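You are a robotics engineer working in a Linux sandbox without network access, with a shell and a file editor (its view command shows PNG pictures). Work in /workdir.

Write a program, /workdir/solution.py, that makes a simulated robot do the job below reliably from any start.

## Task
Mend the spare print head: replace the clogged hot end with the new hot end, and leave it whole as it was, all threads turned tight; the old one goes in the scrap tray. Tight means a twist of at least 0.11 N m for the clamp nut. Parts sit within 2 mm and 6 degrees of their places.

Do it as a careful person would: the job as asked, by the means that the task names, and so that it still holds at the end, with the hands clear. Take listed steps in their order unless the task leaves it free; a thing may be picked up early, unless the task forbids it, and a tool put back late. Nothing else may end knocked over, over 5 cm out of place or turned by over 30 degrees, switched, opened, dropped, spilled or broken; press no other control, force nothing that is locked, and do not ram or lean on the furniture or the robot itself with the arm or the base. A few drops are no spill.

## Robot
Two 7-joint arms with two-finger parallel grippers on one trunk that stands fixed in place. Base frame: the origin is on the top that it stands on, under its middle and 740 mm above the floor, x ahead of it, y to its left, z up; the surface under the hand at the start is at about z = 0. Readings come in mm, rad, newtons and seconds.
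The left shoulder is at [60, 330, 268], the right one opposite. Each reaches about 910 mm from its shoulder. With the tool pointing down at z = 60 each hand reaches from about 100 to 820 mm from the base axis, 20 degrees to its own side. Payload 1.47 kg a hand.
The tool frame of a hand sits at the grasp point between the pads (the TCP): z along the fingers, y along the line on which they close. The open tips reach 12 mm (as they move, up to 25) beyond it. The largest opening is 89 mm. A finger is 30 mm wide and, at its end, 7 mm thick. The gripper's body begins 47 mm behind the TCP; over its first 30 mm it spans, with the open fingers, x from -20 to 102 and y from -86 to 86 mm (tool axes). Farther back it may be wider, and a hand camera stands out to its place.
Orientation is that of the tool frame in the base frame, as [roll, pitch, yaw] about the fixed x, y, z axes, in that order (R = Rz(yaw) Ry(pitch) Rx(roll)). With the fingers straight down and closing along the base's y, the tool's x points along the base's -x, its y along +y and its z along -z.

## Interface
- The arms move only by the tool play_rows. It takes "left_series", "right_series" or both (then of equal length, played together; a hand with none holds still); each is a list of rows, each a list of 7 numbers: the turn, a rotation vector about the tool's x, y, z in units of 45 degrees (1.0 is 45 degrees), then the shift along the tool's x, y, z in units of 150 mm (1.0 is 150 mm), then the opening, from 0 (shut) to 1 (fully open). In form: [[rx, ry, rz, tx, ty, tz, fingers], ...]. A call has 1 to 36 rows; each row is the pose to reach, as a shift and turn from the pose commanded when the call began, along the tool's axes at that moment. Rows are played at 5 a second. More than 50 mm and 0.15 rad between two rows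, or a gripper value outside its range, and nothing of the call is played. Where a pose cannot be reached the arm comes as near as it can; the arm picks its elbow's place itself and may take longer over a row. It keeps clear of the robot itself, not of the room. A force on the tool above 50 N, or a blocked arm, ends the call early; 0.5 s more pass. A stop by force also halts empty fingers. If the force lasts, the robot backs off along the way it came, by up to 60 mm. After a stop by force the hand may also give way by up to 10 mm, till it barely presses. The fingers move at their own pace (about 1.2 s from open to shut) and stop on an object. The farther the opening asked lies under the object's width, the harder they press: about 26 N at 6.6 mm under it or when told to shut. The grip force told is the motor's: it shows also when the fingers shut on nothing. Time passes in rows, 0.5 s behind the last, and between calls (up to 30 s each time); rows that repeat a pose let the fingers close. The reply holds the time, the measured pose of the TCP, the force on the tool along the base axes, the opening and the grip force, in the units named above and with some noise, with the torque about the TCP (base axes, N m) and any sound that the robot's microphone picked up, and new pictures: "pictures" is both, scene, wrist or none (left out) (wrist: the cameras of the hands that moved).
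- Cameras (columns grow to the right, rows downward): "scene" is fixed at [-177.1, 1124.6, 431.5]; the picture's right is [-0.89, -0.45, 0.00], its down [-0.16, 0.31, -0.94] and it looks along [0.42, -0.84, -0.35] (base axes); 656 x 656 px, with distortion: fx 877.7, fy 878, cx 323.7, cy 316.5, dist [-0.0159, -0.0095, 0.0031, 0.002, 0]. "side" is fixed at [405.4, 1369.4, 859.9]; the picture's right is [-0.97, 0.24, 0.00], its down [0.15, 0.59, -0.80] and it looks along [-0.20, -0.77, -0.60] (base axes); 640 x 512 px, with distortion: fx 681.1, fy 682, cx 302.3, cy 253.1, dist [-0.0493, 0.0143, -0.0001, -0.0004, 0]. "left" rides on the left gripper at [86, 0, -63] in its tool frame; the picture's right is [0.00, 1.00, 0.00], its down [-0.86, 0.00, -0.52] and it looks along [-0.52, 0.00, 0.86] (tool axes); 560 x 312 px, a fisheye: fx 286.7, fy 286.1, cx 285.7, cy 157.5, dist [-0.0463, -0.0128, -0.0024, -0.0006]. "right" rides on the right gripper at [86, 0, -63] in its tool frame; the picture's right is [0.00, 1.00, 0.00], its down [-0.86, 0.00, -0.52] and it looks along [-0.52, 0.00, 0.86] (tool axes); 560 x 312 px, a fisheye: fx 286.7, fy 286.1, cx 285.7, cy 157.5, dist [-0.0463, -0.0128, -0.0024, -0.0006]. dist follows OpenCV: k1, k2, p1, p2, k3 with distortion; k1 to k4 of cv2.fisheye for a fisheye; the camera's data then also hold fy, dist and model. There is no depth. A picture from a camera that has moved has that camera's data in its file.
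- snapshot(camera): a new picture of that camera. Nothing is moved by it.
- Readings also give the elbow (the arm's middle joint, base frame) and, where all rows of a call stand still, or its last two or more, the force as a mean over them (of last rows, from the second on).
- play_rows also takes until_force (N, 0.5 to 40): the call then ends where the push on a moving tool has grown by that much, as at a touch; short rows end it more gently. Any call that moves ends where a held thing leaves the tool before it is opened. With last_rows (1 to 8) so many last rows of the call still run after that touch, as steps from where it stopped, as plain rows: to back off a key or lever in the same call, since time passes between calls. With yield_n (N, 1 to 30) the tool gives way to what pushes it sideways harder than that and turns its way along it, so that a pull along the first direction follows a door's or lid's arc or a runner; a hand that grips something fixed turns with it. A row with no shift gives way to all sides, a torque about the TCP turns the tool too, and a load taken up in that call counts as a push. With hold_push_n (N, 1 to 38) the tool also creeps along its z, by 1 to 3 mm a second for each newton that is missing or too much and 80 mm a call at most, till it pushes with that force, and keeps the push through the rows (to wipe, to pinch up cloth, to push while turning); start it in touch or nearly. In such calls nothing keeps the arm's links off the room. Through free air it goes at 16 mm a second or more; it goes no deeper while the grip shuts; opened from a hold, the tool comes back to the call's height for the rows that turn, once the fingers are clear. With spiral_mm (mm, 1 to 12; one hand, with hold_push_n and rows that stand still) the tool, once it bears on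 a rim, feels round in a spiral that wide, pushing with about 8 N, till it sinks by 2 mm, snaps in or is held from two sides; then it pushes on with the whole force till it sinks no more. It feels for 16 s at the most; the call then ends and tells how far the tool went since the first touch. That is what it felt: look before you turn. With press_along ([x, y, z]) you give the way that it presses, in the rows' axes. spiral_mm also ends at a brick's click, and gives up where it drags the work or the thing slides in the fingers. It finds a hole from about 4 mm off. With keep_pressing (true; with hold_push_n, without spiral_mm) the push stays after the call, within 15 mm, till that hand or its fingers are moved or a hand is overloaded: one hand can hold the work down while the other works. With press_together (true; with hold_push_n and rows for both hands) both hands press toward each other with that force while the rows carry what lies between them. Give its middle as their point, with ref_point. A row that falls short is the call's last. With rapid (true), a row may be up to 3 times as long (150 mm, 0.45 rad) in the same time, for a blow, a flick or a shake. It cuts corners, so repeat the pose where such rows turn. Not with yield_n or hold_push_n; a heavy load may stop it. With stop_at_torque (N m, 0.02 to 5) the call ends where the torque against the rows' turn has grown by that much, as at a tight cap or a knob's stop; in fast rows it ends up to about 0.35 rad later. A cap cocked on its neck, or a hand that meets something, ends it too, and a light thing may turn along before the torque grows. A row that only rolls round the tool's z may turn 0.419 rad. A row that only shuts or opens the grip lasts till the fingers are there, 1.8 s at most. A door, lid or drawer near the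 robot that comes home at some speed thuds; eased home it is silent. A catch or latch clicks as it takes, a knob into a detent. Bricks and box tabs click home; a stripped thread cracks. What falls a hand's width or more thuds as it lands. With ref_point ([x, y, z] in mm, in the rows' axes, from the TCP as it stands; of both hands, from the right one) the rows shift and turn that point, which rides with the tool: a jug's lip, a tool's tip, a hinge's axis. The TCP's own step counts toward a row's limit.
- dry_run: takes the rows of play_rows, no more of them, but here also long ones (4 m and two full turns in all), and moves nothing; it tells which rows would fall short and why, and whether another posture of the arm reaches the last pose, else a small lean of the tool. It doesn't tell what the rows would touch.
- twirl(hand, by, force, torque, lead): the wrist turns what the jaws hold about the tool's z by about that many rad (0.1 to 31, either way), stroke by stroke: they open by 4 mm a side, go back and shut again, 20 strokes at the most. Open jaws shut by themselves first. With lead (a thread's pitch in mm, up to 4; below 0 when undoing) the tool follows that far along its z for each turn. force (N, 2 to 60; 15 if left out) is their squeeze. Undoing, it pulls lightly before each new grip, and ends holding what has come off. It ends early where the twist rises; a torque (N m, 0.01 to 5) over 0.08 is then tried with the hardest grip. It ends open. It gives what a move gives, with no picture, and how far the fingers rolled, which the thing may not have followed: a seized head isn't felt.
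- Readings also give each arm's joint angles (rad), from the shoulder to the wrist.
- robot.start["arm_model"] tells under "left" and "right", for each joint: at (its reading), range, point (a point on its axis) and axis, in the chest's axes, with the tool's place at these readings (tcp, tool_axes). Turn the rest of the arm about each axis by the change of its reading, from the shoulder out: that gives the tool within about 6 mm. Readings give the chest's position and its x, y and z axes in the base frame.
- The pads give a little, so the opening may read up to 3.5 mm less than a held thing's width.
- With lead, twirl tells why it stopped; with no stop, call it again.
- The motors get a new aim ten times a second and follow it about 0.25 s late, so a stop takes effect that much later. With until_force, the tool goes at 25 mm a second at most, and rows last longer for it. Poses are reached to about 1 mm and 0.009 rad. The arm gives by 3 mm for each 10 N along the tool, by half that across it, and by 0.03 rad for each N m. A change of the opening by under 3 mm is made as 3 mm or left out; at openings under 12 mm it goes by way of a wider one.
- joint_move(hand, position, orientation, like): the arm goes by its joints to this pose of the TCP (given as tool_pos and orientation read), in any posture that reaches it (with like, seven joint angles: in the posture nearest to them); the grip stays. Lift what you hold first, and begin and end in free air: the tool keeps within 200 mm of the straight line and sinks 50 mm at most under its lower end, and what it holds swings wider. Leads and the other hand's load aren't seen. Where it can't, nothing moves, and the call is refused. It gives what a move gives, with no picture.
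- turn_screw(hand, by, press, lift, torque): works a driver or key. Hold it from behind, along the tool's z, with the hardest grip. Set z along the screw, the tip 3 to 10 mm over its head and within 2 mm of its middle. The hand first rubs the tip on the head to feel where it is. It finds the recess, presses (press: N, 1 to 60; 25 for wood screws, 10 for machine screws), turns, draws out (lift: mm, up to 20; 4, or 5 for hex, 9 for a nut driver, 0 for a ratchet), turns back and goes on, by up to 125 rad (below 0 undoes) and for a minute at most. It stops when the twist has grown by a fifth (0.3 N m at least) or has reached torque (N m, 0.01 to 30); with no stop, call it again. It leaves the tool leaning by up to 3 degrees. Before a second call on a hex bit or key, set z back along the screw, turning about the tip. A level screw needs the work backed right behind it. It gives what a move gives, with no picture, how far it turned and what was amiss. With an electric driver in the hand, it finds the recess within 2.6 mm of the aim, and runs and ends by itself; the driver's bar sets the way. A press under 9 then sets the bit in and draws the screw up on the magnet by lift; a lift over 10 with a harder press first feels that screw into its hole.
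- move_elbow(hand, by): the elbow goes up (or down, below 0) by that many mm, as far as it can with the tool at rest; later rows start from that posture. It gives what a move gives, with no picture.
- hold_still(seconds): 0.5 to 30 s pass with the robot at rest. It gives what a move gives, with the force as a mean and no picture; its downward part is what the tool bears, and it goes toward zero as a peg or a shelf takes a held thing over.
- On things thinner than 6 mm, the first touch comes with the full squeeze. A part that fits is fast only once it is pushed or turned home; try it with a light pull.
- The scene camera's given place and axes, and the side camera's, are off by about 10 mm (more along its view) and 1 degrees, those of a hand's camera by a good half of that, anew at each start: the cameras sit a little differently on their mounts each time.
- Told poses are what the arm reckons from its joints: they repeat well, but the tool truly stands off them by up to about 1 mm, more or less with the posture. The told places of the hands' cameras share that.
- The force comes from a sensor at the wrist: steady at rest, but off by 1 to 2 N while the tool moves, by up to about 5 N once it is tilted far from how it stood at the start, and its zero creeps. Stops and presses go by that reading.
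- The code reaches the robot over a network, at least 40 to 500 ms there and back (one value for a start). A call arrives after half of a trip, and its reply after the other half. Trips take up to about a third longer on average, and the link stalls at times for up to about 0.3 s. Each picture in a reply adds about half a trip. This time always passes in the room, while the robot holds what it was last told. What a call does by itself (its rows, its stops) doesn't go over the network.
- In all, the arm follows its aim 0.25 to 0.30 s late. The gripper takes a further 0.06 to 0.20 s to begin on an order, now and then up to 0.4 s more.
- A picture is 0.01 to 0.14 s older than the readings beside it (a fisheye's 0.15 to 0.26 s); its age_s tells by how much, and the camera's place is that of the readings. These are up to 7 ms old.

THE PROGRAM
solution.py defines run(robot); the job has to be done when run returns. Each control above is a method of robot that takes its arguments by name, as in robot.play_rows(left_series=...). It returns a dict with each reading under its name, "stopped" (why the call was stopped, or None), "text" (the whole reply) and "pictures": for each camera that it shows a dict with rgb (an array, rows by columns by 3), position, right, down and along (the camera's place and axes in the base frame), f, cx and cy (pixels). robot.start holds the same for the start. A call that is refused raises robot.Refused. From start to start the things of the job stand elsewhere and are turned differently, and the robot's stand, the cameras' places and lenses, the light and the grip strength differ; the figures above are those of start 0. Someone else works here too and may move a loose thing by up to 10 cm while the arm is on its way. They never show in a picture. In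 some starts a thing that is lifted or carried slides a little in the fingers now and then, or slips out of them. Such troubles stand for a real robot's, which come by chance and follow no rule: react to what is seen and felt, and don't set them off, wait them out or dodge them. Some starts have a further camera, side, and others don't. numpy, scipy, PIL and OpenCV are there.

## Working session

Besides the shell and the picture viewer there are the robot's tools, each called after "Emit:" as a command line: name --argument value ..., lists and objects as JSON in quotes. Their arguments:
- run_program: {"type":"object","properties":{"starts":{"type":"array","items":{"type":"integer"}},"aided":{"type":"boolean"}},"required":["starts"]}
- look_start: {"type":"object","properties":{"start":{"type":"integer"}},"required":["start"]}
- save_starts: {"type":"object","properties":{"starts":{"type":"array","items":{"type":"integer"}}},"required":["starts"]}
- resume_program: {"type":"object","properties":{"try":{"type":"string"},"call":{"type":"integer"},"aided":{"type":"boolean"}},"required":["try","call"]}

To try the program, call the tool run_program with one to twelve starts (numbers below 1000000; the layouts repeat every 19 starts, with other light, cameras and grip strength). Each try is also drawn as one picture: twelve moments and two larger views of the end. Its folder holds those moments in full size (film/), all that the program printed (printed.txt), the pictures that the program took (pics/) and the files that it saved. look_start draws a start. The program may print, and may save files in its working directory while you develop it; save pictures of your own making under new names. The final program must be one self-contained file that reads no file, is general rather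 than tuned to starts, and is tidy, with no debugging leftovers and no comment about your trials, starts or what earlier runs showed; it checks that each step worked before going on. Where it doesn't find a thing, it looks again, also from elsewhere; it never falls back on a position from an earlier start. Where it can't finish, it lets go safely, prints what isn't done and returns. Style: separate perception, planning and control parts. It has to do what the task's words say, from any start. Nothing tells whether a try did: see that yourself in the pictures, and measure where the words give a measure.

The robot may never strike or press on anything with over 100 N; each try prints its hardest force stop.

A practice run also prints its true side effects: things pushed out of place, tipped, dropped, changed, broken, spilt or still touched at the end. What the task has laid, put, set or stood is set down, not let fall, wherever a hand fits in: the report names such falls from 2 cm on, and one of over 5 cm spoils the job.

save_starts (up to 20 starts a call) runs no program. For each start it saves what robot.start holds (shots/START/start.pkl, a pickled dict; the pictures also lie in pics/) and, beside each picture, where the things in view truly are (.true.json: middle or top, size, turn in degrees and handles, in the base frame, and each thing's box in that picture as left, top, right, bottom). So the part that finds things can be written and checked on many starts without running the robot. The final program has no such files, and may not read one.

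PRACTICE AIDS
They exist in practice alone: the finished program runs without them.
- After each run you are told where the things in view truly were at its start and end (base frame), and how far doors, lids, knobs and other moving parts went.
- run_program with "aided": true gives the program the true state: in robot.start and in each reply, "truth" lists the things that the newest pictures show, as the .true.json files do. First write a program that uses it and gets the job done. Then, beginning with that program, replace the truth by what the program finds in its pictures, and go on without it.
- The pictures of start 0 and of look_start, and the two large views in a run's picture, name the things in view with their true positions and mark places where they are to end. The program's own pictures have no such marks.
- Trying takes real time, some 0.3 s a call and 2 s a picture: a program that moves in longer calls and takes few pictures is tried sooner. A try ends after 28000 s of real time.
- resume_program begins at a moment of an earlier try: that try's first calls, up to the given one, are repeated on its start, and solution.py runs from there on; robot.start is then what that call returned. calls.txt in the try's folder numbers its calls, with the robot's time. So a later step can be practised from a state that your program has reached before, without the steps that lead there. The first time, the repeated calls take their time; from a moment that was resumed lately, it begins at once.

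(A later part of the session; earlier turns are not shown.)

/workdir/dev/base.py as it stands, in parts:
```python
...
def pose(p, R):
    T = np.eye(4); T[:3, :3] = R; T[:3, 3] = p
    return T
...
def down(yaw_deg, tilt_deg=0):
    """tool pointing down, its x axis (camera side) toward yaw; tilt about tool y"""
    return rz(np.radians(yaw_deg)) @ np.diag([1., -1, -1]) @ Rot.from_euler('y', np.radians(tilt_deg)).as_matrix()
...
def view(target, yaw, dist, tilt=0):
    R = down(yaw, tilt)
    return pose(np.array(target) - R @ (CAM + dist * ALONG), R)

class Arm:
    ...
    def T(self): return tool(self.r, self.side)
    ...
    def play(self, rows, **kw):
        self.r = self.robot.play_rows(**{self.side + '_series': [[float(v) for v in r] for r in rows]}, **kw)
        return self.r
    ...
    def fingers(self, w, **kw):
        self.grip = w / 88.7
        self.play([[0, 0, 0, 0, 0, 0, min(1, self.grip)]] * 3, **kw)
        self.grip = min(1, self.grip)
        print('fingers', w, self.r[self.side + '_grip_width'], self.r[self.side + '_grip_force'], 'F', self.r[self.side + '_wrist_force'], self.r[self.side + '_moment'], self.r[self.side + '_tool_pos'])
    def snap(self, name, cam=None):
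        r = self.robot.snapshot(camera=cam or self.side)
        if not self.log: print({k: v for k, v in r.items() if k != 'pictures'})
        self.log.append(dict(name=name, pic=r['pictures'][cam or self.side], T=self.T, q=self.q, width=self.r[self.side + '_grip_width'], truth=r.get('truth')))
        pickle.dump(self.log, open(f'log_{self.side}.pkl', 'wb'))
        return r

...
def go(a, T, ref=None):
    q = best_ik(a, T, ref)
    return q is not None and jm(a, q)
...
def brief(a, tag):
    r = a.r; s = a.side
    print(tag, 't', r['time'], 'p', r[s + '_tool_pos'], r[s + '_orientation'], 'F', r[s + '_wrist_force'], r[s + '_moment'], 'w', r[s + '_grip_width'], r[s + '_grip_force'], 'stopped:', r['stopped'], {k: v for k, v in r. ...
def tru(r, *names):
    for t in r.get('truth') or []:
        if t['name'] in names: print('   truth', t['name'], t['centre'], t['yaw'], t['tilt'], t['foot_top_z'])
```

Emit:
resume_program --try "005_start9" --call 64 --aided true

```text
start 9: the program ran to its end; ended at 369 s after 77 calls; force stops 0; side effects: none; picture: runs/006_start9/film.png
truly, at the start (base frame, mm): new hot end middle [117.0, 197.0, 11.0], turned 85.0 degrees; fan shroud middle [228.0, 170.0, 50.0], turned -90.0 degrees; clamp nut middle [253.0, 156.0, 70.0], turned -90.0 degrees; clogged hot end middle [209.0, 170.0, 44.0], turned -90.0 degrees; scrap top [230.0, 370.0, 4.0], turned -87.0 degrees; leaflet middle [453.0, 274.0, 133.0], turned -75.0 degrees; scrap tray middle [230.0, 370.0, 13.0], turned -87.0 degrees; ball bearing middle [290.0, -214.0, 16.0], turned -90.0 degrees
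truly, at the end (base frame, mm): new hot end middle [117.0, 197.0, 11.0], turned 85.0 degrees; fan shroud middle [330.0, 161.0, 19.0], turned 0.0 degrees; clamp nut middle [300.0, 60.0, 11.0], turned 172.0 degrees; clogged hot end middle [209.0, 170.0, 44.0], turned -90.0 degrees; scrap top [230.0, 370.0, 4.0], turned -87.0 degrees; scrap tray middle [230.0, 370.0, 13.0], turned -87.0 degrees; leaflet middle [453.0, 274.0, 133.0], turned -75.0 degrees; ball bearing middle [290.0, -214.0, 16.0], turned -90.0 degrees; axle pin middle [141.0, -230.0, 7.0], turned -170.0 degrees; ball bearing middle [289.0, -248.0, 15.0], turned 0.0 degrees
37.2]
   truth fan shroud [330.0, 161.0, 19.0] 0.0 0 [0.0, 38.0]
move [330. 150. 130.] err [ 0.3 -0.3 -0.8] 0.0057 F [0.3, -0.1, 0.4] None t 332.6
   truth fan shroud [330.0, 161.0, 19.0] 0.0 0 [0.0, 38.0]
jm [ 1.24  0.3   0.01  1.96 -0.    0.88  1.25] dq [ 0.046  0.001 -0.051 -0.001  0.022  0.002 -0.013] dp [ 0.2 -0.1 -0.3] None t 337.6
jm [ 1.28  0.35  0.01  2.02 -0.01  0.77  1.3 ] dq [-0.014  0.002  0.017 -0.002 -0.01   0.004  0.007] dp [-0.2 -0.1  0.3] None t 338.7
jm [ 1.24  0.3   0.01  1.96 -0.    0.88  1.25] dq [-0.013  0.001  0.014 -0.001 -0.004  0.002  0.003] dp [0.2 0.2 0.4] None t 340.0
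jm [ 1.28  0.31 -0.03  1.95  0.01  0.88 -0.33] dq [-0.05  -0.     0.056  0.001 -0.025 -0.002  0.018] dp [-0.1  0.1 -0.2] None t 344.5
jm [ 1.21  0.31  0.03  2.09 -0.01  0.74 -0.33] dq [-0.002 -0.     0.004 -0.001 -0.004 -0.     0.004] dp [0.  0.3 0.3] None t 345.6
jm [ 1.28  0.31 -0.03  1.95  0.01  0.88 -0.33] dq [-0.064  0.002  0.07   0.    -0.03   0.     0.021] dp [ 0.  -0.1 -0.1] None t 346.9
jm [ 1.22  0.31  0.04  1.95 -0.01  0.88  0.47] dq [ 0.023  0.002 -0.025 -0.004  0.01   0.005 -0.009] dp [ 0.3 -0.1  0.5] None t 349.7
jm [ 1.24  0.31  0.04  2.08 -0.02  0.75  0.5 ] dq [ 0.013  0.001 -0.014  0.001  0.005 -0.001 -0.006] dp [-0.3  0.2  0.1] None t 350.8
jm [ 1.22  0.31  0.04  1.95 -0.01  0.88  0.47] dq [ 0.011  0.    -0.013 -0.     0.005  0.    -0.006] dp [-0.3 -0.2  0.2] None t 352.1
jm [ 1.22  0.3   0.04  1.96 -0.02  0.88 -1.88] dq [-0.086 -0.001  0.094  0.003 -0.032 -0.005  0.023] dp [-0.1  0.2  0.4] None t 358.4
jm [ 1.19  0.39  0.02  1.96 -0.01  0.79 -1.92] dq [ 0.017 -0.002 -0.018  0.003  0.013 -0.004 -0.009] dp [-0.5 -0.2  0. ] None t 359.4
jm [ 1.22  0.3   0.04  1.96 -0.02  0.88 -1.88] dq [ 0.015 -0.004 -0.015  0.007  0.008 -0.008 -0.003] dp [-0.7 -0.3 -0.1] None t 360.8
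REFUSED [ 1.35  0.8  -0.05  1.17 -0.07  1.6  -0.25] [225. 207. 119.] it found no way there; nothing moved
jm [ 1.34  0.67 -0.06  1.47 -0.08  1.42 -0.25] dq [-0.021 -0.003  0.026  0.004 -0.015 -0.003  0.009] dp [ 0.4 -0.1  0.3] None t 365.5
REFUSED [ 1.35  0.8  -0.05  1.17 -0.07  1.6  -0.25] [225. 207. 119.] it found no way there; nothing moved
REFUSED [ 1.37  0.55 -0.05  1.61 -0.16  1.26 -0.56] [219. 176. 106.] it found no way there; nothing moved
jm [ 1.38  0.43 -0.07  1.87 -0.23  0.98 -0.9 ] dq [-0.061  0.001  0.066 -0.002 -0.028  0.006  0.019] dp [-0.2 -0.3 -0.1] None t 368.7
REFUSED [ 1.43  0.44 -0.06  1.75 -0.21  1.11 -0.88] [208. 187. 124.] it found no way there; nothing moved
```

```bash
cd /workdir && grep -v '^{' runs/006_start9/printed.txt | head -34 | cut -c1-220; python3 -c "
import pickle,cv2,numpy as np
L=pickle.load(open('runs/006_start9/log_right.pkl','rb'))
print([l['name'] for l in L])
ims=[cv2.resize(l['pic']['rgb'][:,130:440,::-1],None,fx=2.1,fy=2.1,interpolation=cv2.INTER_CUBIC) for l in L]
for n,idx in (('a',(1,3,5,8,10,12)),('b',range(13,19))):
    m=[ims[i] for i in idx]
    M=np.vstack([np.hstack(m[:3]),np.hstack(m[3:])])
    cv2.imwrite(f'v/{n}.jpg',(255*(M/255.)**0.6).astype(np.uint8))
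"
```

```text
move [253. 156. 130.] err [ 1.2 -0.1 -0.2] 0.0 F [0.1, -0.3, 0.0] None t 282.1
jm [ 1.05  0.09 -0.03  2.23  0.    0.82 -2.12] dq [-0.061 -0.001  0.063  0.004 -0.013 -0.005  0.008] dp [0.2 0.1 0.2] None t 285.2
   truth clamp nut [301.0, 60.0, 103.0] 173.0 1 [91.0, 114.0]
move [300.  60.  45.] err [ 0.7 -0.2  0. ] 0.0049 F [0.1, -0.4, 0.1] None t 287.0
touch t 289.6 p [299.5, 60.0, 38.5] [3.14, -0.003, 3.138] F [0.2, -0.2, 0.5] [0.02, 0.04, 0.0] w 20.9 27.5 stopped: stopped in row 10 (right hand): the force on the tool changed by as much as was asked; the commanded pos
fingers 36 36.0 0.1 F [0.1, -0.1, 0.1] [0.01, 0.01, 0.0] [299.5, 60.0, 38.4]
   truth clamp nut [300.0, 60.0, 11.0] 172.0 0 [0.0, 22.0]
move [300.  60. 130.] err [ 0.   0.5 -0.7] 0.0062 F [0.3, -0.2, 0.1] None t 293.2
   truth clamp nut [300.0, 60.0, 11.0] 172.0 0 [0.0, 22.0]
fingers 60 60.0 0.0 F [0.3, -0.1, 0.0] [0.01, 0.03, 0.01] [300.2, 60.6, 130.4]
jm [ 1.28  0.33 -0.    2.    0.    0.81  1.27] dq [-0.007  0.001  0.007  0.002 -0.003 -0.004 -0.001] dp [-0.1 -0.2 -0.4] None t 304.7
jm [ 1.25  0.3   0.02  1.98 -0.01  0.86  1.27] dq [ 0.018 -0.002 -0.021  0.005  0.007 -0.003 -0.008] dp [ 0.4 -0.4 -0.1] None t 306.0
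move [216. 170.  68.] err [-0.6 -0.4 -0.1] 0.0021 F [0.3, 0.0, 0.3] None t 307.6
move [216. 170.  68.] err [ 0.5  0.1 -0.2] 0.0016 F [0.2, -0.1, 0.3] None t 308.7
fingers 40 43.9 18.2 F [0.2, -0.1, 0.4] [0.02, 0.0, 0.01] [216.4, 170.0, 68.2]
move [216. 170.  72.] err [0.2 0.  0.6] 0.0026 F [0.4, -0.1, -0.1] None t 312.5
   truth fan shroud [228.0, 170.0, 53.0] -90.0 0 [34.0, 72.0]
move [216. 170.  78.] err [-0.4 -0.1 -0.1] 0.007 F [0.2, -0.1, -0.2] None t 314.1
   truth fan shroud [227.0, 170.0, 60.0] -91.0 0 [41.0, 79.0]
move [216. 170.  90.] err [-0.4  0.5 -0.2] 0.0021 F [0.3, -0.2, -0.2] None t 315.9
   truth fan shroud [227.0, 170.0, 72.0] -90.0 0 [53.0, 91.0]
move [216. 170. 130.] err [ 0.5 -0.9 -0.1] 0.0069 F [0.4, -0.2, -0.4] None t 318.7
   truth fan shroud [228.0, 171.0, 112.0] -90.0 0 [93.0, 131.0]
jm [ 1.02  0.37  0.04  1.85 -0.02  0.92 -0.5 ] dq [-0.019 -0.001  0.023  0.001 -0.012  0.     0.011] dp [-0.6 -0.4 -0. ] None t 323.7
move [330. 150.  50.] err [0.8 0.3 0.5] 0.0068 F [0.2, -0.2, -0.1] None t 325.2
touch t 329.1 p [330.4, 149.9, 37.2] [-3.14, -0.003, 1.567] F [0.2, 0.0, 0.7] [0.01, 0.03, 0.01] w 43.9 18.4 stopped: stopped in row 16 (right hand): the force on the tool changed by as much as was asked; the commanded p
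fingers 60 60.5 0.0 F [0.1, -0.1, 0.3] [0.02, 0.02, 0.01] [330.4, 149.8, 37.2]
   truth fan shroud [330.0, 161.0, 19.0] 0.0 0 [0.0, 38.0]
move [330. 150. 130.] err [ 0.3 -0.3 -0.8] 0.0057 F [0.3, -0.1, 0.4] None t 332.6
   truth fan shroud [330.0, 161.0, 19.0] 0.0 0 [0.0, 38.0]
jm [ 1.24  0.3   0.01  1.96 -0.    0.88  1.25] dq [ 0.046  0.001 -0.051 -0.001  0.022  0.002 -0.013] dp [ 0.2 -0.1 -0.3] None t 337.6
jm [ 1.28  0.35  0.01  2.02 -0.01  0.77  1.3 ] dq [-0.014  0.002  0.017 -0.002 -0.01   0.004  0.007] dp [-0.2 -0.1  0.3] None t 338.7
jm [ 1.24  0.3   0.01  1.96 -0.    0.88  1.25] dq [-0.013  0.001  0.014 -0.001 -0.004  0.002  0.003] dp [0.2 0.2 0.4] None t 340.0
jm [ 1.28  0.31 -0.03  1.95  0.01  0.88 -0.33] dq [-0.05  -0.     0.056  0.001 -0.025 -0.002  0.018] dp [-0.1  0.1 -0.2] None t 344.5
['nut', 'nut', 'nut', 'nonut', 'over', 'at', 'grip', 'lift', 'lift', 'lift', 'lift', 'sh', 'sh', 'open', 'open', 'open', 'open', 'open', 'open']
```

View /workdir/v/a.jpg

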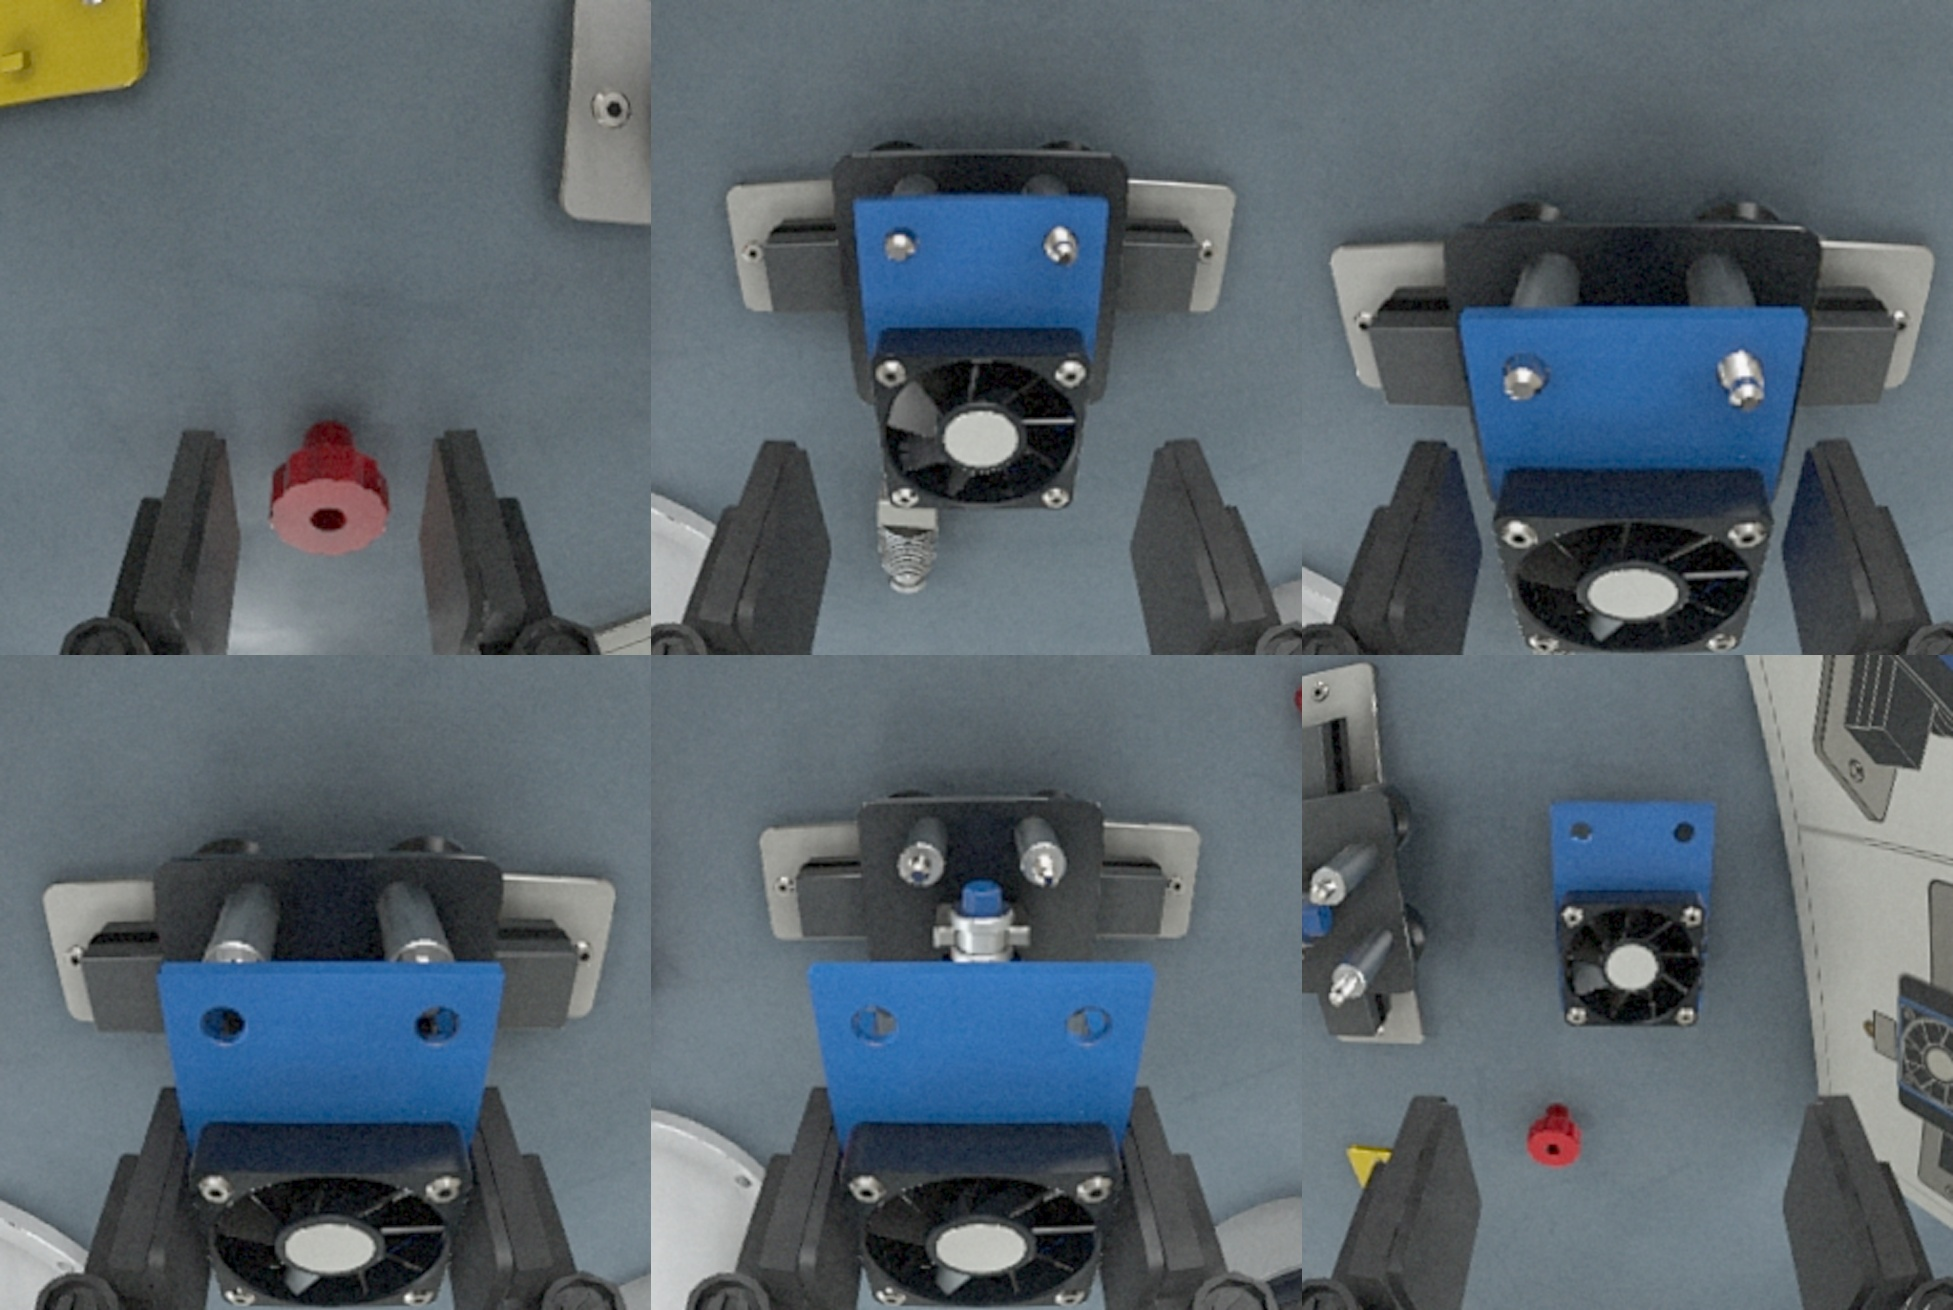

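View /workdir/v/b.jpg

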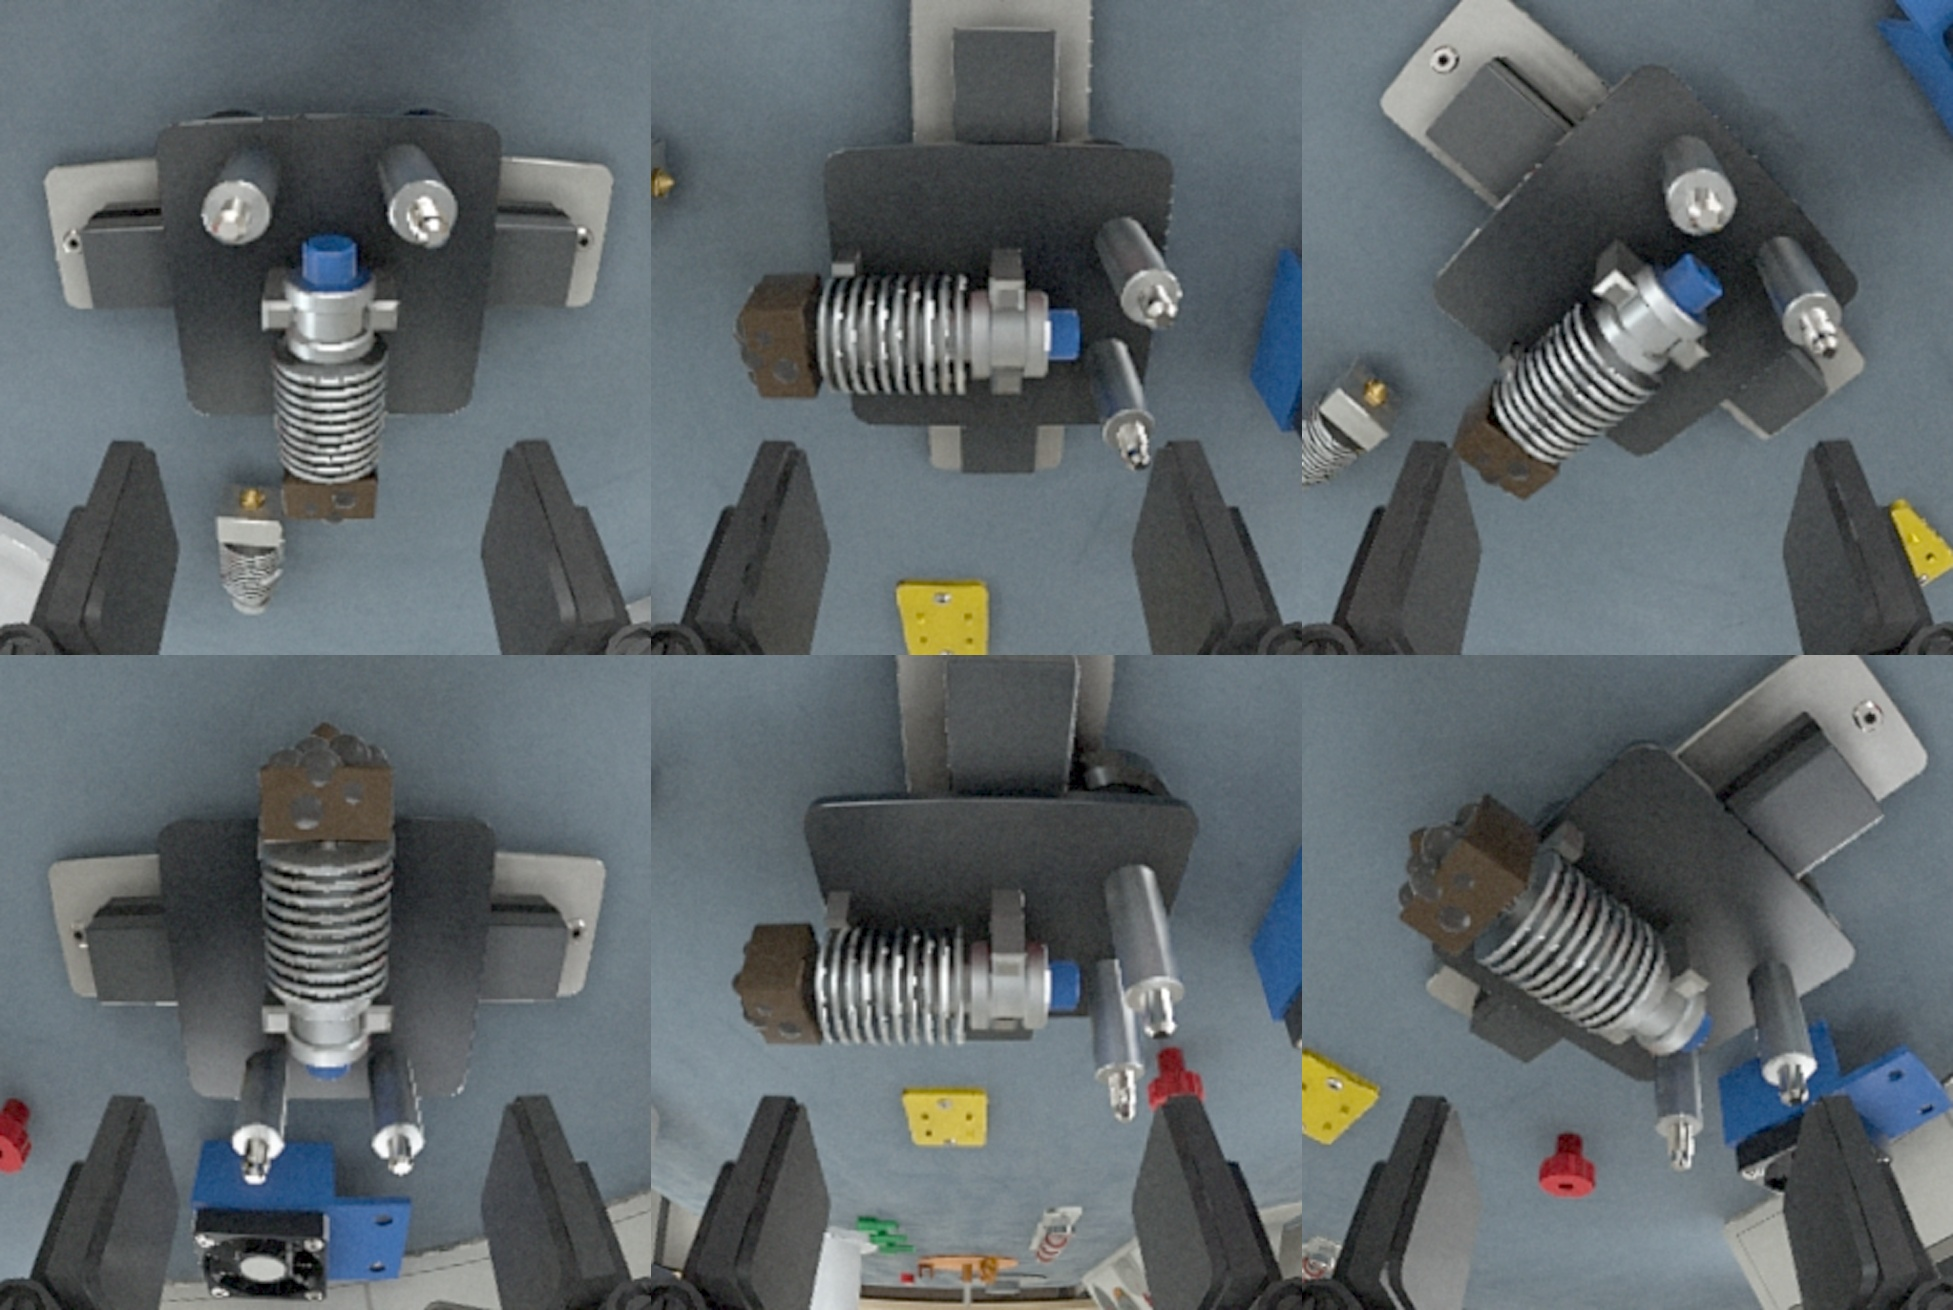

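```bash
cd /workdir/dev && tail -22 ../runs/006_start9/calls.txt | head -8; grep -o "stopped in row 10.*" ../runs/006_start9/printed.txt; cat >> base.py <<'E'
class Arm2(Arm):
    """tracks the commanded pose"""
    def jgo(self, T, ref=None):
        ok = go(self, T, ref); self.cmd = T if ok else self.T; return ok
    def to(self, T1, step=40, astep=0.14, hold=1, **kw):
        rows = self.rows(T1, step, astep, T0=self.cmd)
        self.play(rows + rows[-1:] * hold, **kw)
        self.cmd = self.T if self.r['stopped'] else T1
        return self.r
    def err(self):
        e = np.linalg.inv(self.cmd) @ self.T
        return np.round(self.T[:3, 3] - self.cmd[:3, 3], 2).tolist(), np.round(Rot.from_matrix(e[:3, :3]).as_rotvec() * 1000, 1).tolist()
    def still(self, s=0.5): self.r = self.robot.hold_still(seconds=s); return self.r
    def look(self, name):
        self.still(); return self.snap(name)
E
cat > e6.py <<'E'
def run(robot):
    a = Arm2(robot, 'right'); a.grip = 60 / 88.7
    a.jgo(pose([211, 170, 130], down(0))); print(a.err())
    for i in range(3): a.still(); print('still', a.err())
    a.fingers(36)
    for p in ([211, 170, 100], [211.5, 170, 100], [212, 170, 100], [211.5, 170, 100], [211.5, 170.5, 100], [211.5, 170, 100], [211.5, 170, 99.5], [210, 170, 100]):
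        a.to(pose(p, down(0))); e = a.err(); a.still(); e2 = a.err(); a.still(1); print(p, e, e2, a.err())
    a.to(pose([210, 170, 62], down(0))); a.look('at'); print(a.err())
    a.fingers(17); tru(a.look('grip'), 'clogged hot end')
    a.to(pose([210, 170, 80], down(0)), step=3); brief(a, 'lift'); tru(a.look('lift'), 'clogged hot end')
    for dx, dy in ((0, 0), (.5, 0), (-.5, 0), (1, 0), (-1, 0), (1.5, 0), (-1.5, 0), (2.2, 0), (-2.2, 0), (0, 1), (0, 2)):
        a.jgo(pose([210 + dx, 170 + dy, 76], down(0)), a.q)
        a.to(pose([210 + dx, 170 + dy, 58], down(0)), step=1, until_force=3); a.still()
        print(dx, dy, a.r['right_tool_pos'], a.r['right_wrist_force'], a.r['right_moment'])
        tru(a.snap('in'), 'clogged hot end')
        a.to(pose([210 + dx, 170 + dy, 78], down(0)), step=4)
    a.to(pose([210, 170, 130], down(0))); a.look('lift')
    a.jgo(pose([330, 60, 130], down(0)))
    a.to(pose([340, -20, 130], down(0)))
    a.to(pose([340, -20, 40], down(0)))
    a.to(pose([340, -20, 25], down(0)), step=1, until_force=2); brief(a, 'touch')
    a.fingers(40); tru(a.look('old'), 'clogged hot end')
    a.to(pose([340, -20, 130], down(0))); tru(a.look('old'), 'clogged hot end')
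    a.fingers(88.7)
    for yaw, tilt in ((0, 0), (90, 0), (180, 0), (200, -20), (270, -25)):
        a.jgo(view([225, 170, 40], yaw, 160, tilt)); a.jgo(view([225, 170, 40], yaw, 120, tilt)); a.look('empty'); a.jgo(view([225, 170, 40], yaw, 160, tilt))
E
cat kin.py base.py e6.py > ../solution.py
```

```text
116 345.6 s joint_move
117 345.8 s snapshot
118 346.9 s joint_move
119 348.4 s joint_move
120 349.7 s joint_move
121 350.8 s joint_move
122 350.9 s snapshot
123 352.1 s joint_move
stopped in row 10 (right hand): the force on the tool changed by as much as was asked; the commanded pose now lies on the row's line, as far along as the tool got {}
```

```bash
cd /workdir && sed -n '1,6p' runs/006_start9/calls.txt; grep -n " 34[0-4]\.[0-9] s" runs/006_start9/calls.txt
```

```text
1 1.4 s joint_move
2 2.8 s joint_move
3 4.3 s joint_move
4 5.7 s joint_move
5 7.2 s joint_move
6 8.6 s joint_move
112:112 340.0 s joint_move
113:113 341.5 s joint_move
114:114 343.0 s joint_move
115:115 344.5 s joint_move
```

Emit:
resume_program --try "006_start9" --call 112 --aided true

```text
start 9: the program ran to its end; ended at 527 s after 142 calls; force stops 0; side effects: none; picture: runs/007_start9/film.png
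truly, at the start (base frame, mm): new hot end middle [117.0, 197.0, 11.0], turned 85.0 degrees; fan shroud middle [228.0, 170.0, 50.0], turned -90.0 degrees; clamp nut middle [253.0, 156.0, 70.0], turned -90.0 degrees; clogged hot end middle [209.0, 170.0, 44.0], turned -90.0 degrees; scrap top [230.0, 370.0, 4.0], turned -87.0 degrees; leaflet middle [453.0, 274.0, 133.0], turned -75.0 degrees; scrap tray middle [230.0, 370.0, 13.0], turned -87.0 degrees; ball bearing middle [290.0, -214.0, 16.0], turned -90.0 degrees
truly, at the end (base frame, mm): new hot end middle [117.0, 197.0, 11.0], turned 85.0 degrees; fan shroud middle [331.0, 161.0, 19.0], turned 0.0 degrees; clamp nut middle [300.0, 60.0, 11.0], turned 172.0 degrees; clogged hot end middle [339.0, -17.0, 11.0], turned -90.0 degrees; scrap top [230.0, 370.0, 4.0], turned -87.0 degrees; scrap tray middle [230.0, 370.0, 13.0], turned -87.0 degrees; leaflet middle [453.0, 274.0, 133.0], turned -75.0 degrees; axle pin middle [141.0, -230.0, 7.0], turned -170.0 degrees
002] F [0.2, -0.2, 0.5] [0.03, 0.01, 0.01] w 22.1 17.7 stopped: stopped in row 13 (right hand): the force on the tool changed by as much as was asked; the commanded pose now lies on the row's line, as far along as the tool got {}
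fingers 40 39.6 0.3 F [0.2, -0.1, 0.1] [0.01, 0.02, 0.01] [339.9, -19.7, 29.8]
   truth clogged hot end [339.0, -17.0, 11.0] -90.0 11 [-2.0, 24.0]
   truth clogged hot end [339.0, -17.0, 11.0] -90.0 11 [-2.0, 24.0]
fingers 88.7 88.3 0.1 F [0.2, -0.1, -0.1] [0.03, 0.02, -0.01] [339.5, -20.5, 129.6]
jm [ 1.28  0.32 -0.03  1.98  0.01  0.85  1.25] dq [-0.023 -0.     0.024  0.001 -0.013 -0.002  0.008] dp [ 0.4 -0.5 -0.2] None t 486.1
jm [ 1.28  0.36  0.01  2.03 -0.01  0.75  1.3 ] dq [-0.001  0.001 -0.    -0.001 -0.003  0.     0.002] dp [ 0.5 -0.1  0.5] None t 488.0
jm [ 1.28  0.32 -0.03  1.98  0.01  0.85  1.25] dq [-0.03  -0.     0.033 -0.002 -0.014 -0.001  0.012] dp [0.3 0.3 0.4] None t 490.4
jm [ 1.26  0.31 -0.02  1.98  0.01  0.84 -0.33] dq [-0.036  0.     0.039  0.    -0.016 -0.001  0.009] dp [ 0.1 -0.   0.2] None t 495.0
jm [ 1.21  0.32  0.03  2.09 -0.01  0.73 -0.33] dq [ 0.002 -0.001 -0.001  0.002 -0.    -0.002  0.   ] dp [-0.2 -0.3  0.1] None t 496.0
jm [ 1.26  0.31 -0.02  1.98  0.01  0.84 -0.33] dq [-0.045  0.     0.049  0.    -0.022 -0.001  0.016] dp [0.  0.4 0.2] None t 498.6
jm [ 1.26  0.32 -0.02  1.97  0.01  0.85 -1.9 ] dq [ 0.011  0.    -0.016  0.001  0.01  -0.001 -0.009] dp [0.7 0.1 0.4] None t 503.1
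jm [ 1.19  0.4   0.02  1.96 -0.01  0.78 -1.92] dq [ 0.043  0.001 -0.048 -0.002  0.033  0.001 -0.023] dp [-0.1  0.6  0. ] None t 504.1
jm [ 1.26  0.32 -0.02  1.97  0.01  0.85 -1.9 ] dq [-0.003 -0.002  0.001  0.004  0.002 -0.004 -0.001] dp [ 0.  -0.4 -0.2] None t 506.6
jm [ 1.47  0.21 -0.11  2.21 -0.5   0.6  -1.72] dq [-0.042 -0.002  0.043  0.    -0.018  0.004  0.013] dp [0.1 0.1 0.1] None t 508.1
jm [ 1.53  0.31 -0.23  2.16 -0.45  0.51 -1.8 ] dq [-0.047 -0.003  0.049 -0.004 -0.027  0.009  0.02 ] dp [-0.2 -0.2 -0.1] None t 509.1
jm [ 1.47  0.21 -0.11  2.21 -0.5   0.6  -1.72] dq [ 0.047  0.    -0.05   0.003  0.013 -0.007 -0.008] dp [ 0.6 -0.3  0.1] None t 511.6
jm [1.06 0.12 0.2  2.44 0.58 0.21 2.28] dq [ 0.061 -0.001 -0.061 -0.004  0.015  0.004 -0.008] dp [0.5 0.3 0.7] None t 522.5
jm [0.85 0.27 0.41 2.35 0.3  0.13 2.5 ] dq [ 0.002  0.002 -0.003 -0.001 -0.001  0.002  0.001] dp [-0.1  0.5  0.2] None t 523.8
jm [1.06 0.12 0.2  2.44 0.58 0.21 2.28] dq [-0.026  0.001  0.024  0.    -0.01  -0.001  0.01 ] dp [0.4 0.2 0.5] None t 526.5
```

```bash
cd /workdir; grep -v '^{' runs/007_start9/printed.txt | grep -v '^jm' | cut -c1-220
```

```text
([-0.3, -0.5, -0.1], [-1.6, 2.0, 2.0])
still ([-0.2, -0.4, 0.0], [-1.6, -0.0, 2.0])
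still ([-0.2, -0.4, 0.0], [-1.6, -0.0, 2.0])
still ([-0.2, -0.4, 0.0], [-1.6, -0.0, 2.0])
fingers 36 36.5 0.1 F [0.4, -0.2, 0.1] [0.03, 0.06, 0.01] [210.8, 169.6, 129.9]
[211, 170, 100] ([0.3, 0.1, 0.1], [-1.6, -0.0, 2.0]) ([0.2, 0.1, 0.3], [-1.6, -0.0, 2.0]) ([0.2, 0.1, 0.2], [-1.6, -0.0, 2.0])
[211.5, 170, 100] ([-0.3, 0.1, 0.2], [-1.6, -0.0, 2.0]) ([-0.3, 0.1, 0.2], [-1.6, -0.0, 2.0]) ([-0.3, 0.1, 0.2], [-1.6, -0.0, 2.0])
[212, 170, 100] ([0.4, 0.0, 0.4], [-1.6, -0.0, 2.0]) ([0.3, 0.0, 0.4], [-1.6, -0.0, 2.0]) ([0.3, 0.0, 0.4], [-1.6, -0.0, 2.0])
[211.5, 170, 100] ([-0.4, 0.3, 0.2], [-1.6, -0.0, 2.0]) ([-0.3, 0.3, 0.2], [-1.6, -0.0, 2.0]) ([-0.3, 0.2, 0.2], [-1.6, -0.0, 2.0])
[211.5, 170.5, 100] ([-0.3, -0.2, 0.2], [-1.6, -0.0, 2.0]) ([-0.3, -0.3, 0.2], [-1.6, -0.0, 2.0]) ([-0.3, -0.2, 0.2], [-1.6, -0.0, 2.0])
[211.5, 170, 100] ([-0.3, 0.3, 0.2], [-1.6, -0.0, 2.0]) ([-0.3, 0.2, 0.2], [-1.6, -0.0, 2.0]) ([-0.3, 0.2, 0.2], [-1.6, -0.0, 2.0])
[211.5, 170, 99.5] ([-0.4, 0.0, -0.2], [-1.6, -0.0, 2.0]) ([-0.4, 0.1, -0.1], [-1.6, -0.0, 2.0]) ([-0.4, 0.1, -0.1], [-1.6, -0.0, 2.0])
[210, 170, 100] ([-0.1, 0.0, 0.2], [-1.6, -0.0, 2.0]) ([0.0, -0.1, 0.1], [-1.6, -0.0, 2.0]) ([0.0, -0.1, 0.1], [-1.6, -0.0, 2.0])
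([0.1, -0.2, 0.0], [-1.6, -0.0, 2.0])
fingers 17 22.1 18.0 F [0.1, -1.2, 3.0] [-0.04, 0.06, 0.02] [210.3, 170.3, 62.9]
   truth clogged hot end [210.0, 170.0, 44.0] -90.0 0 [33.0, 55.0]
lift t 385.5 p [210.0, 170.0, 80.0] [3.14, 0.0, -0.002] F [0.1, -0.3, -0.2] [0.03, 0.0, 0.0] w 22.1 18.2 stopped: None {}
   truth clogged hot end [210.0, 170.0, 61.0] -90.0 0 [50.0, 72.0]
0 0 [210.2, 170.0, 62.9] [0.4, 0.0, 0.4] [0.03, 0.07, 0.0]
   truth clogged hot end [210.0, 170.0, 44.0] -90.0 0 [33.0, 55.0]
0.5 0 [210.4, 170.1, 62.9] [0.1, -0.3, 0.5] [0.02, 0.04, 0.0]
   truth clogged hot end [210.0, 170.0, 44.0] -90.0 0 [33.0, 55.0]
-0.5 0 [210.0, 170.2, 62.8] [0.4, -0.1, 0.4] [0.01, 0.07, 0.01]
   truth clogged hot end [209.0, 170.0, 44.0] -90.0 0 [33.0, 55.0]
1 0 [210.5, 169.8, 68.3] [0.2, -0.5, -0.3] [0.04, 0.08, 0.0]
   truth clogged hot end [210.0, 170.0, 50.0] -90.0 0 [39.0, 61.0]
-1 0 [209.8, 170.4, 67.1] [2.9, 0.0, -1.1] [0.02, 0.01, 0.02]
   truth clogged hot end [209.0, 170.0, 48.0] -90.0 0 [37.0, 59.0]
1.5 0 [211.7, 169.9, 69.4] [0.3, -0.2, 0.2] [0.02, 0.05, 0.01]
   truth clogged hot end [211.0, 170.0, 51.0] -90.0 0 [40.0, 62.0]
-1.5 0 [208.2, 169.9, 69.3] [0.3, -0.1, 0.3] [0.0, 0.05, 0.0]
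   truth clogged hot end [208.0, 170.0, 51.0] -90.0 0 [40.0, 62.0]
2.2 0 [212.1, 170.4, 70.7] [0.4, -0.3, -0.3] [0.06, 0.05, -0.01]
   truth clogged hot end [212.0, 170.0, 52.0] -90.0 0 [41.0, 64.0]
-2.2 0 [207.8, 170.0, 69.0] [0.2, -0.5, -0.1] [0.0, 0.06, -0.01]
   truth clogged hot end [207.0, 170.0, 51.0] -90.0 1 [39.0, 62.0]
0 1 [209.9, 170.4, 62.9] [0.2, -2.9, 0.5] [-0.03, 0.04, -0.04]
   truth clogged hot end [210.0, 170.0, 44.0] -90.0 1 [33.0, 56.0]
0 2 [210.1, 171.5, 68.0] [0.4, -0.4, -0.3] [0.0, 0.04, 0.0]
   truth clogged hot end [209.0, 172.0, 50.0] -90.0 1 [38.0, 61.0]
touch t 475.5 p [339.9, -19.7, 29.8] [3.14, 0.0, -0.002] F [0.2, -0.2, 0.5] [0.03, 0.01, 0.01] w 22.1 17.7 stopped: stopped in row 13 (right hand): the force on the tool changed by as much as was asked; the commanded pos
fingers 40 39.6 0.3 F [0.2, -0.1, 0.1] [0.01, 0.02, 0.01] [339.9, -19.7, 29.8]
   truth clogged hot end [339.0, -17.0, 11.0] -90.0 11 [-2.0, 24.0]
   truth clogged hot end [339.0, -17.0, 11.0] -90.0 11 [-2.0, 24.0]
fingers 88.7 88.3 0.1 F [0.2, -0.1, -0.1] [0.03, 0.02, -0.01] [339.5, -20.5, 129.6]
```

```bash
cd /workdir && python3 -c "
import pickle,cv2,numpy as np
L=pickle.load(open('runs/007_start9/log_right.pkl','rb'))
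print([(i,l['name']) for i,l in enumerate(L)])
ims=[cv2.resize(l['pic']['rgb'][:,130:440,::-1],None,fx=2.1,fy=2.1,interpolation=cv2.INTER_CUBIC) for l in L]
for n,idx in (('a',(1,2,14,16,17,18)),('b',(19,20,21))):
    m=[ims[i] for i in idx]
    M=np.vstack([np.hstack(m[i:i+3]) for i in range(0,len(m),3)])
    cv2.imwrite(f'v/{n}.jpg',(255*(M/255.)**0.6).astype(np.uint8))
"
```

```text
[(0, 'at'), (1, 'grip'), (2, 'lift'), (3, 'in'), (4, 'in'), (5, 'in'), (6, 'in'), (7, 'in'), (8, 'in'), (9, 'in'), (10, 'in'), (11, 'in'), (12, 'in'), (13, 'in'), (14, 'lift'), (15, 'old'), (16, 'old'), (17, 'empty'), (18, 'empty'), (19, 'empty'), (20, 'empty'), (21, 'empty')]
```

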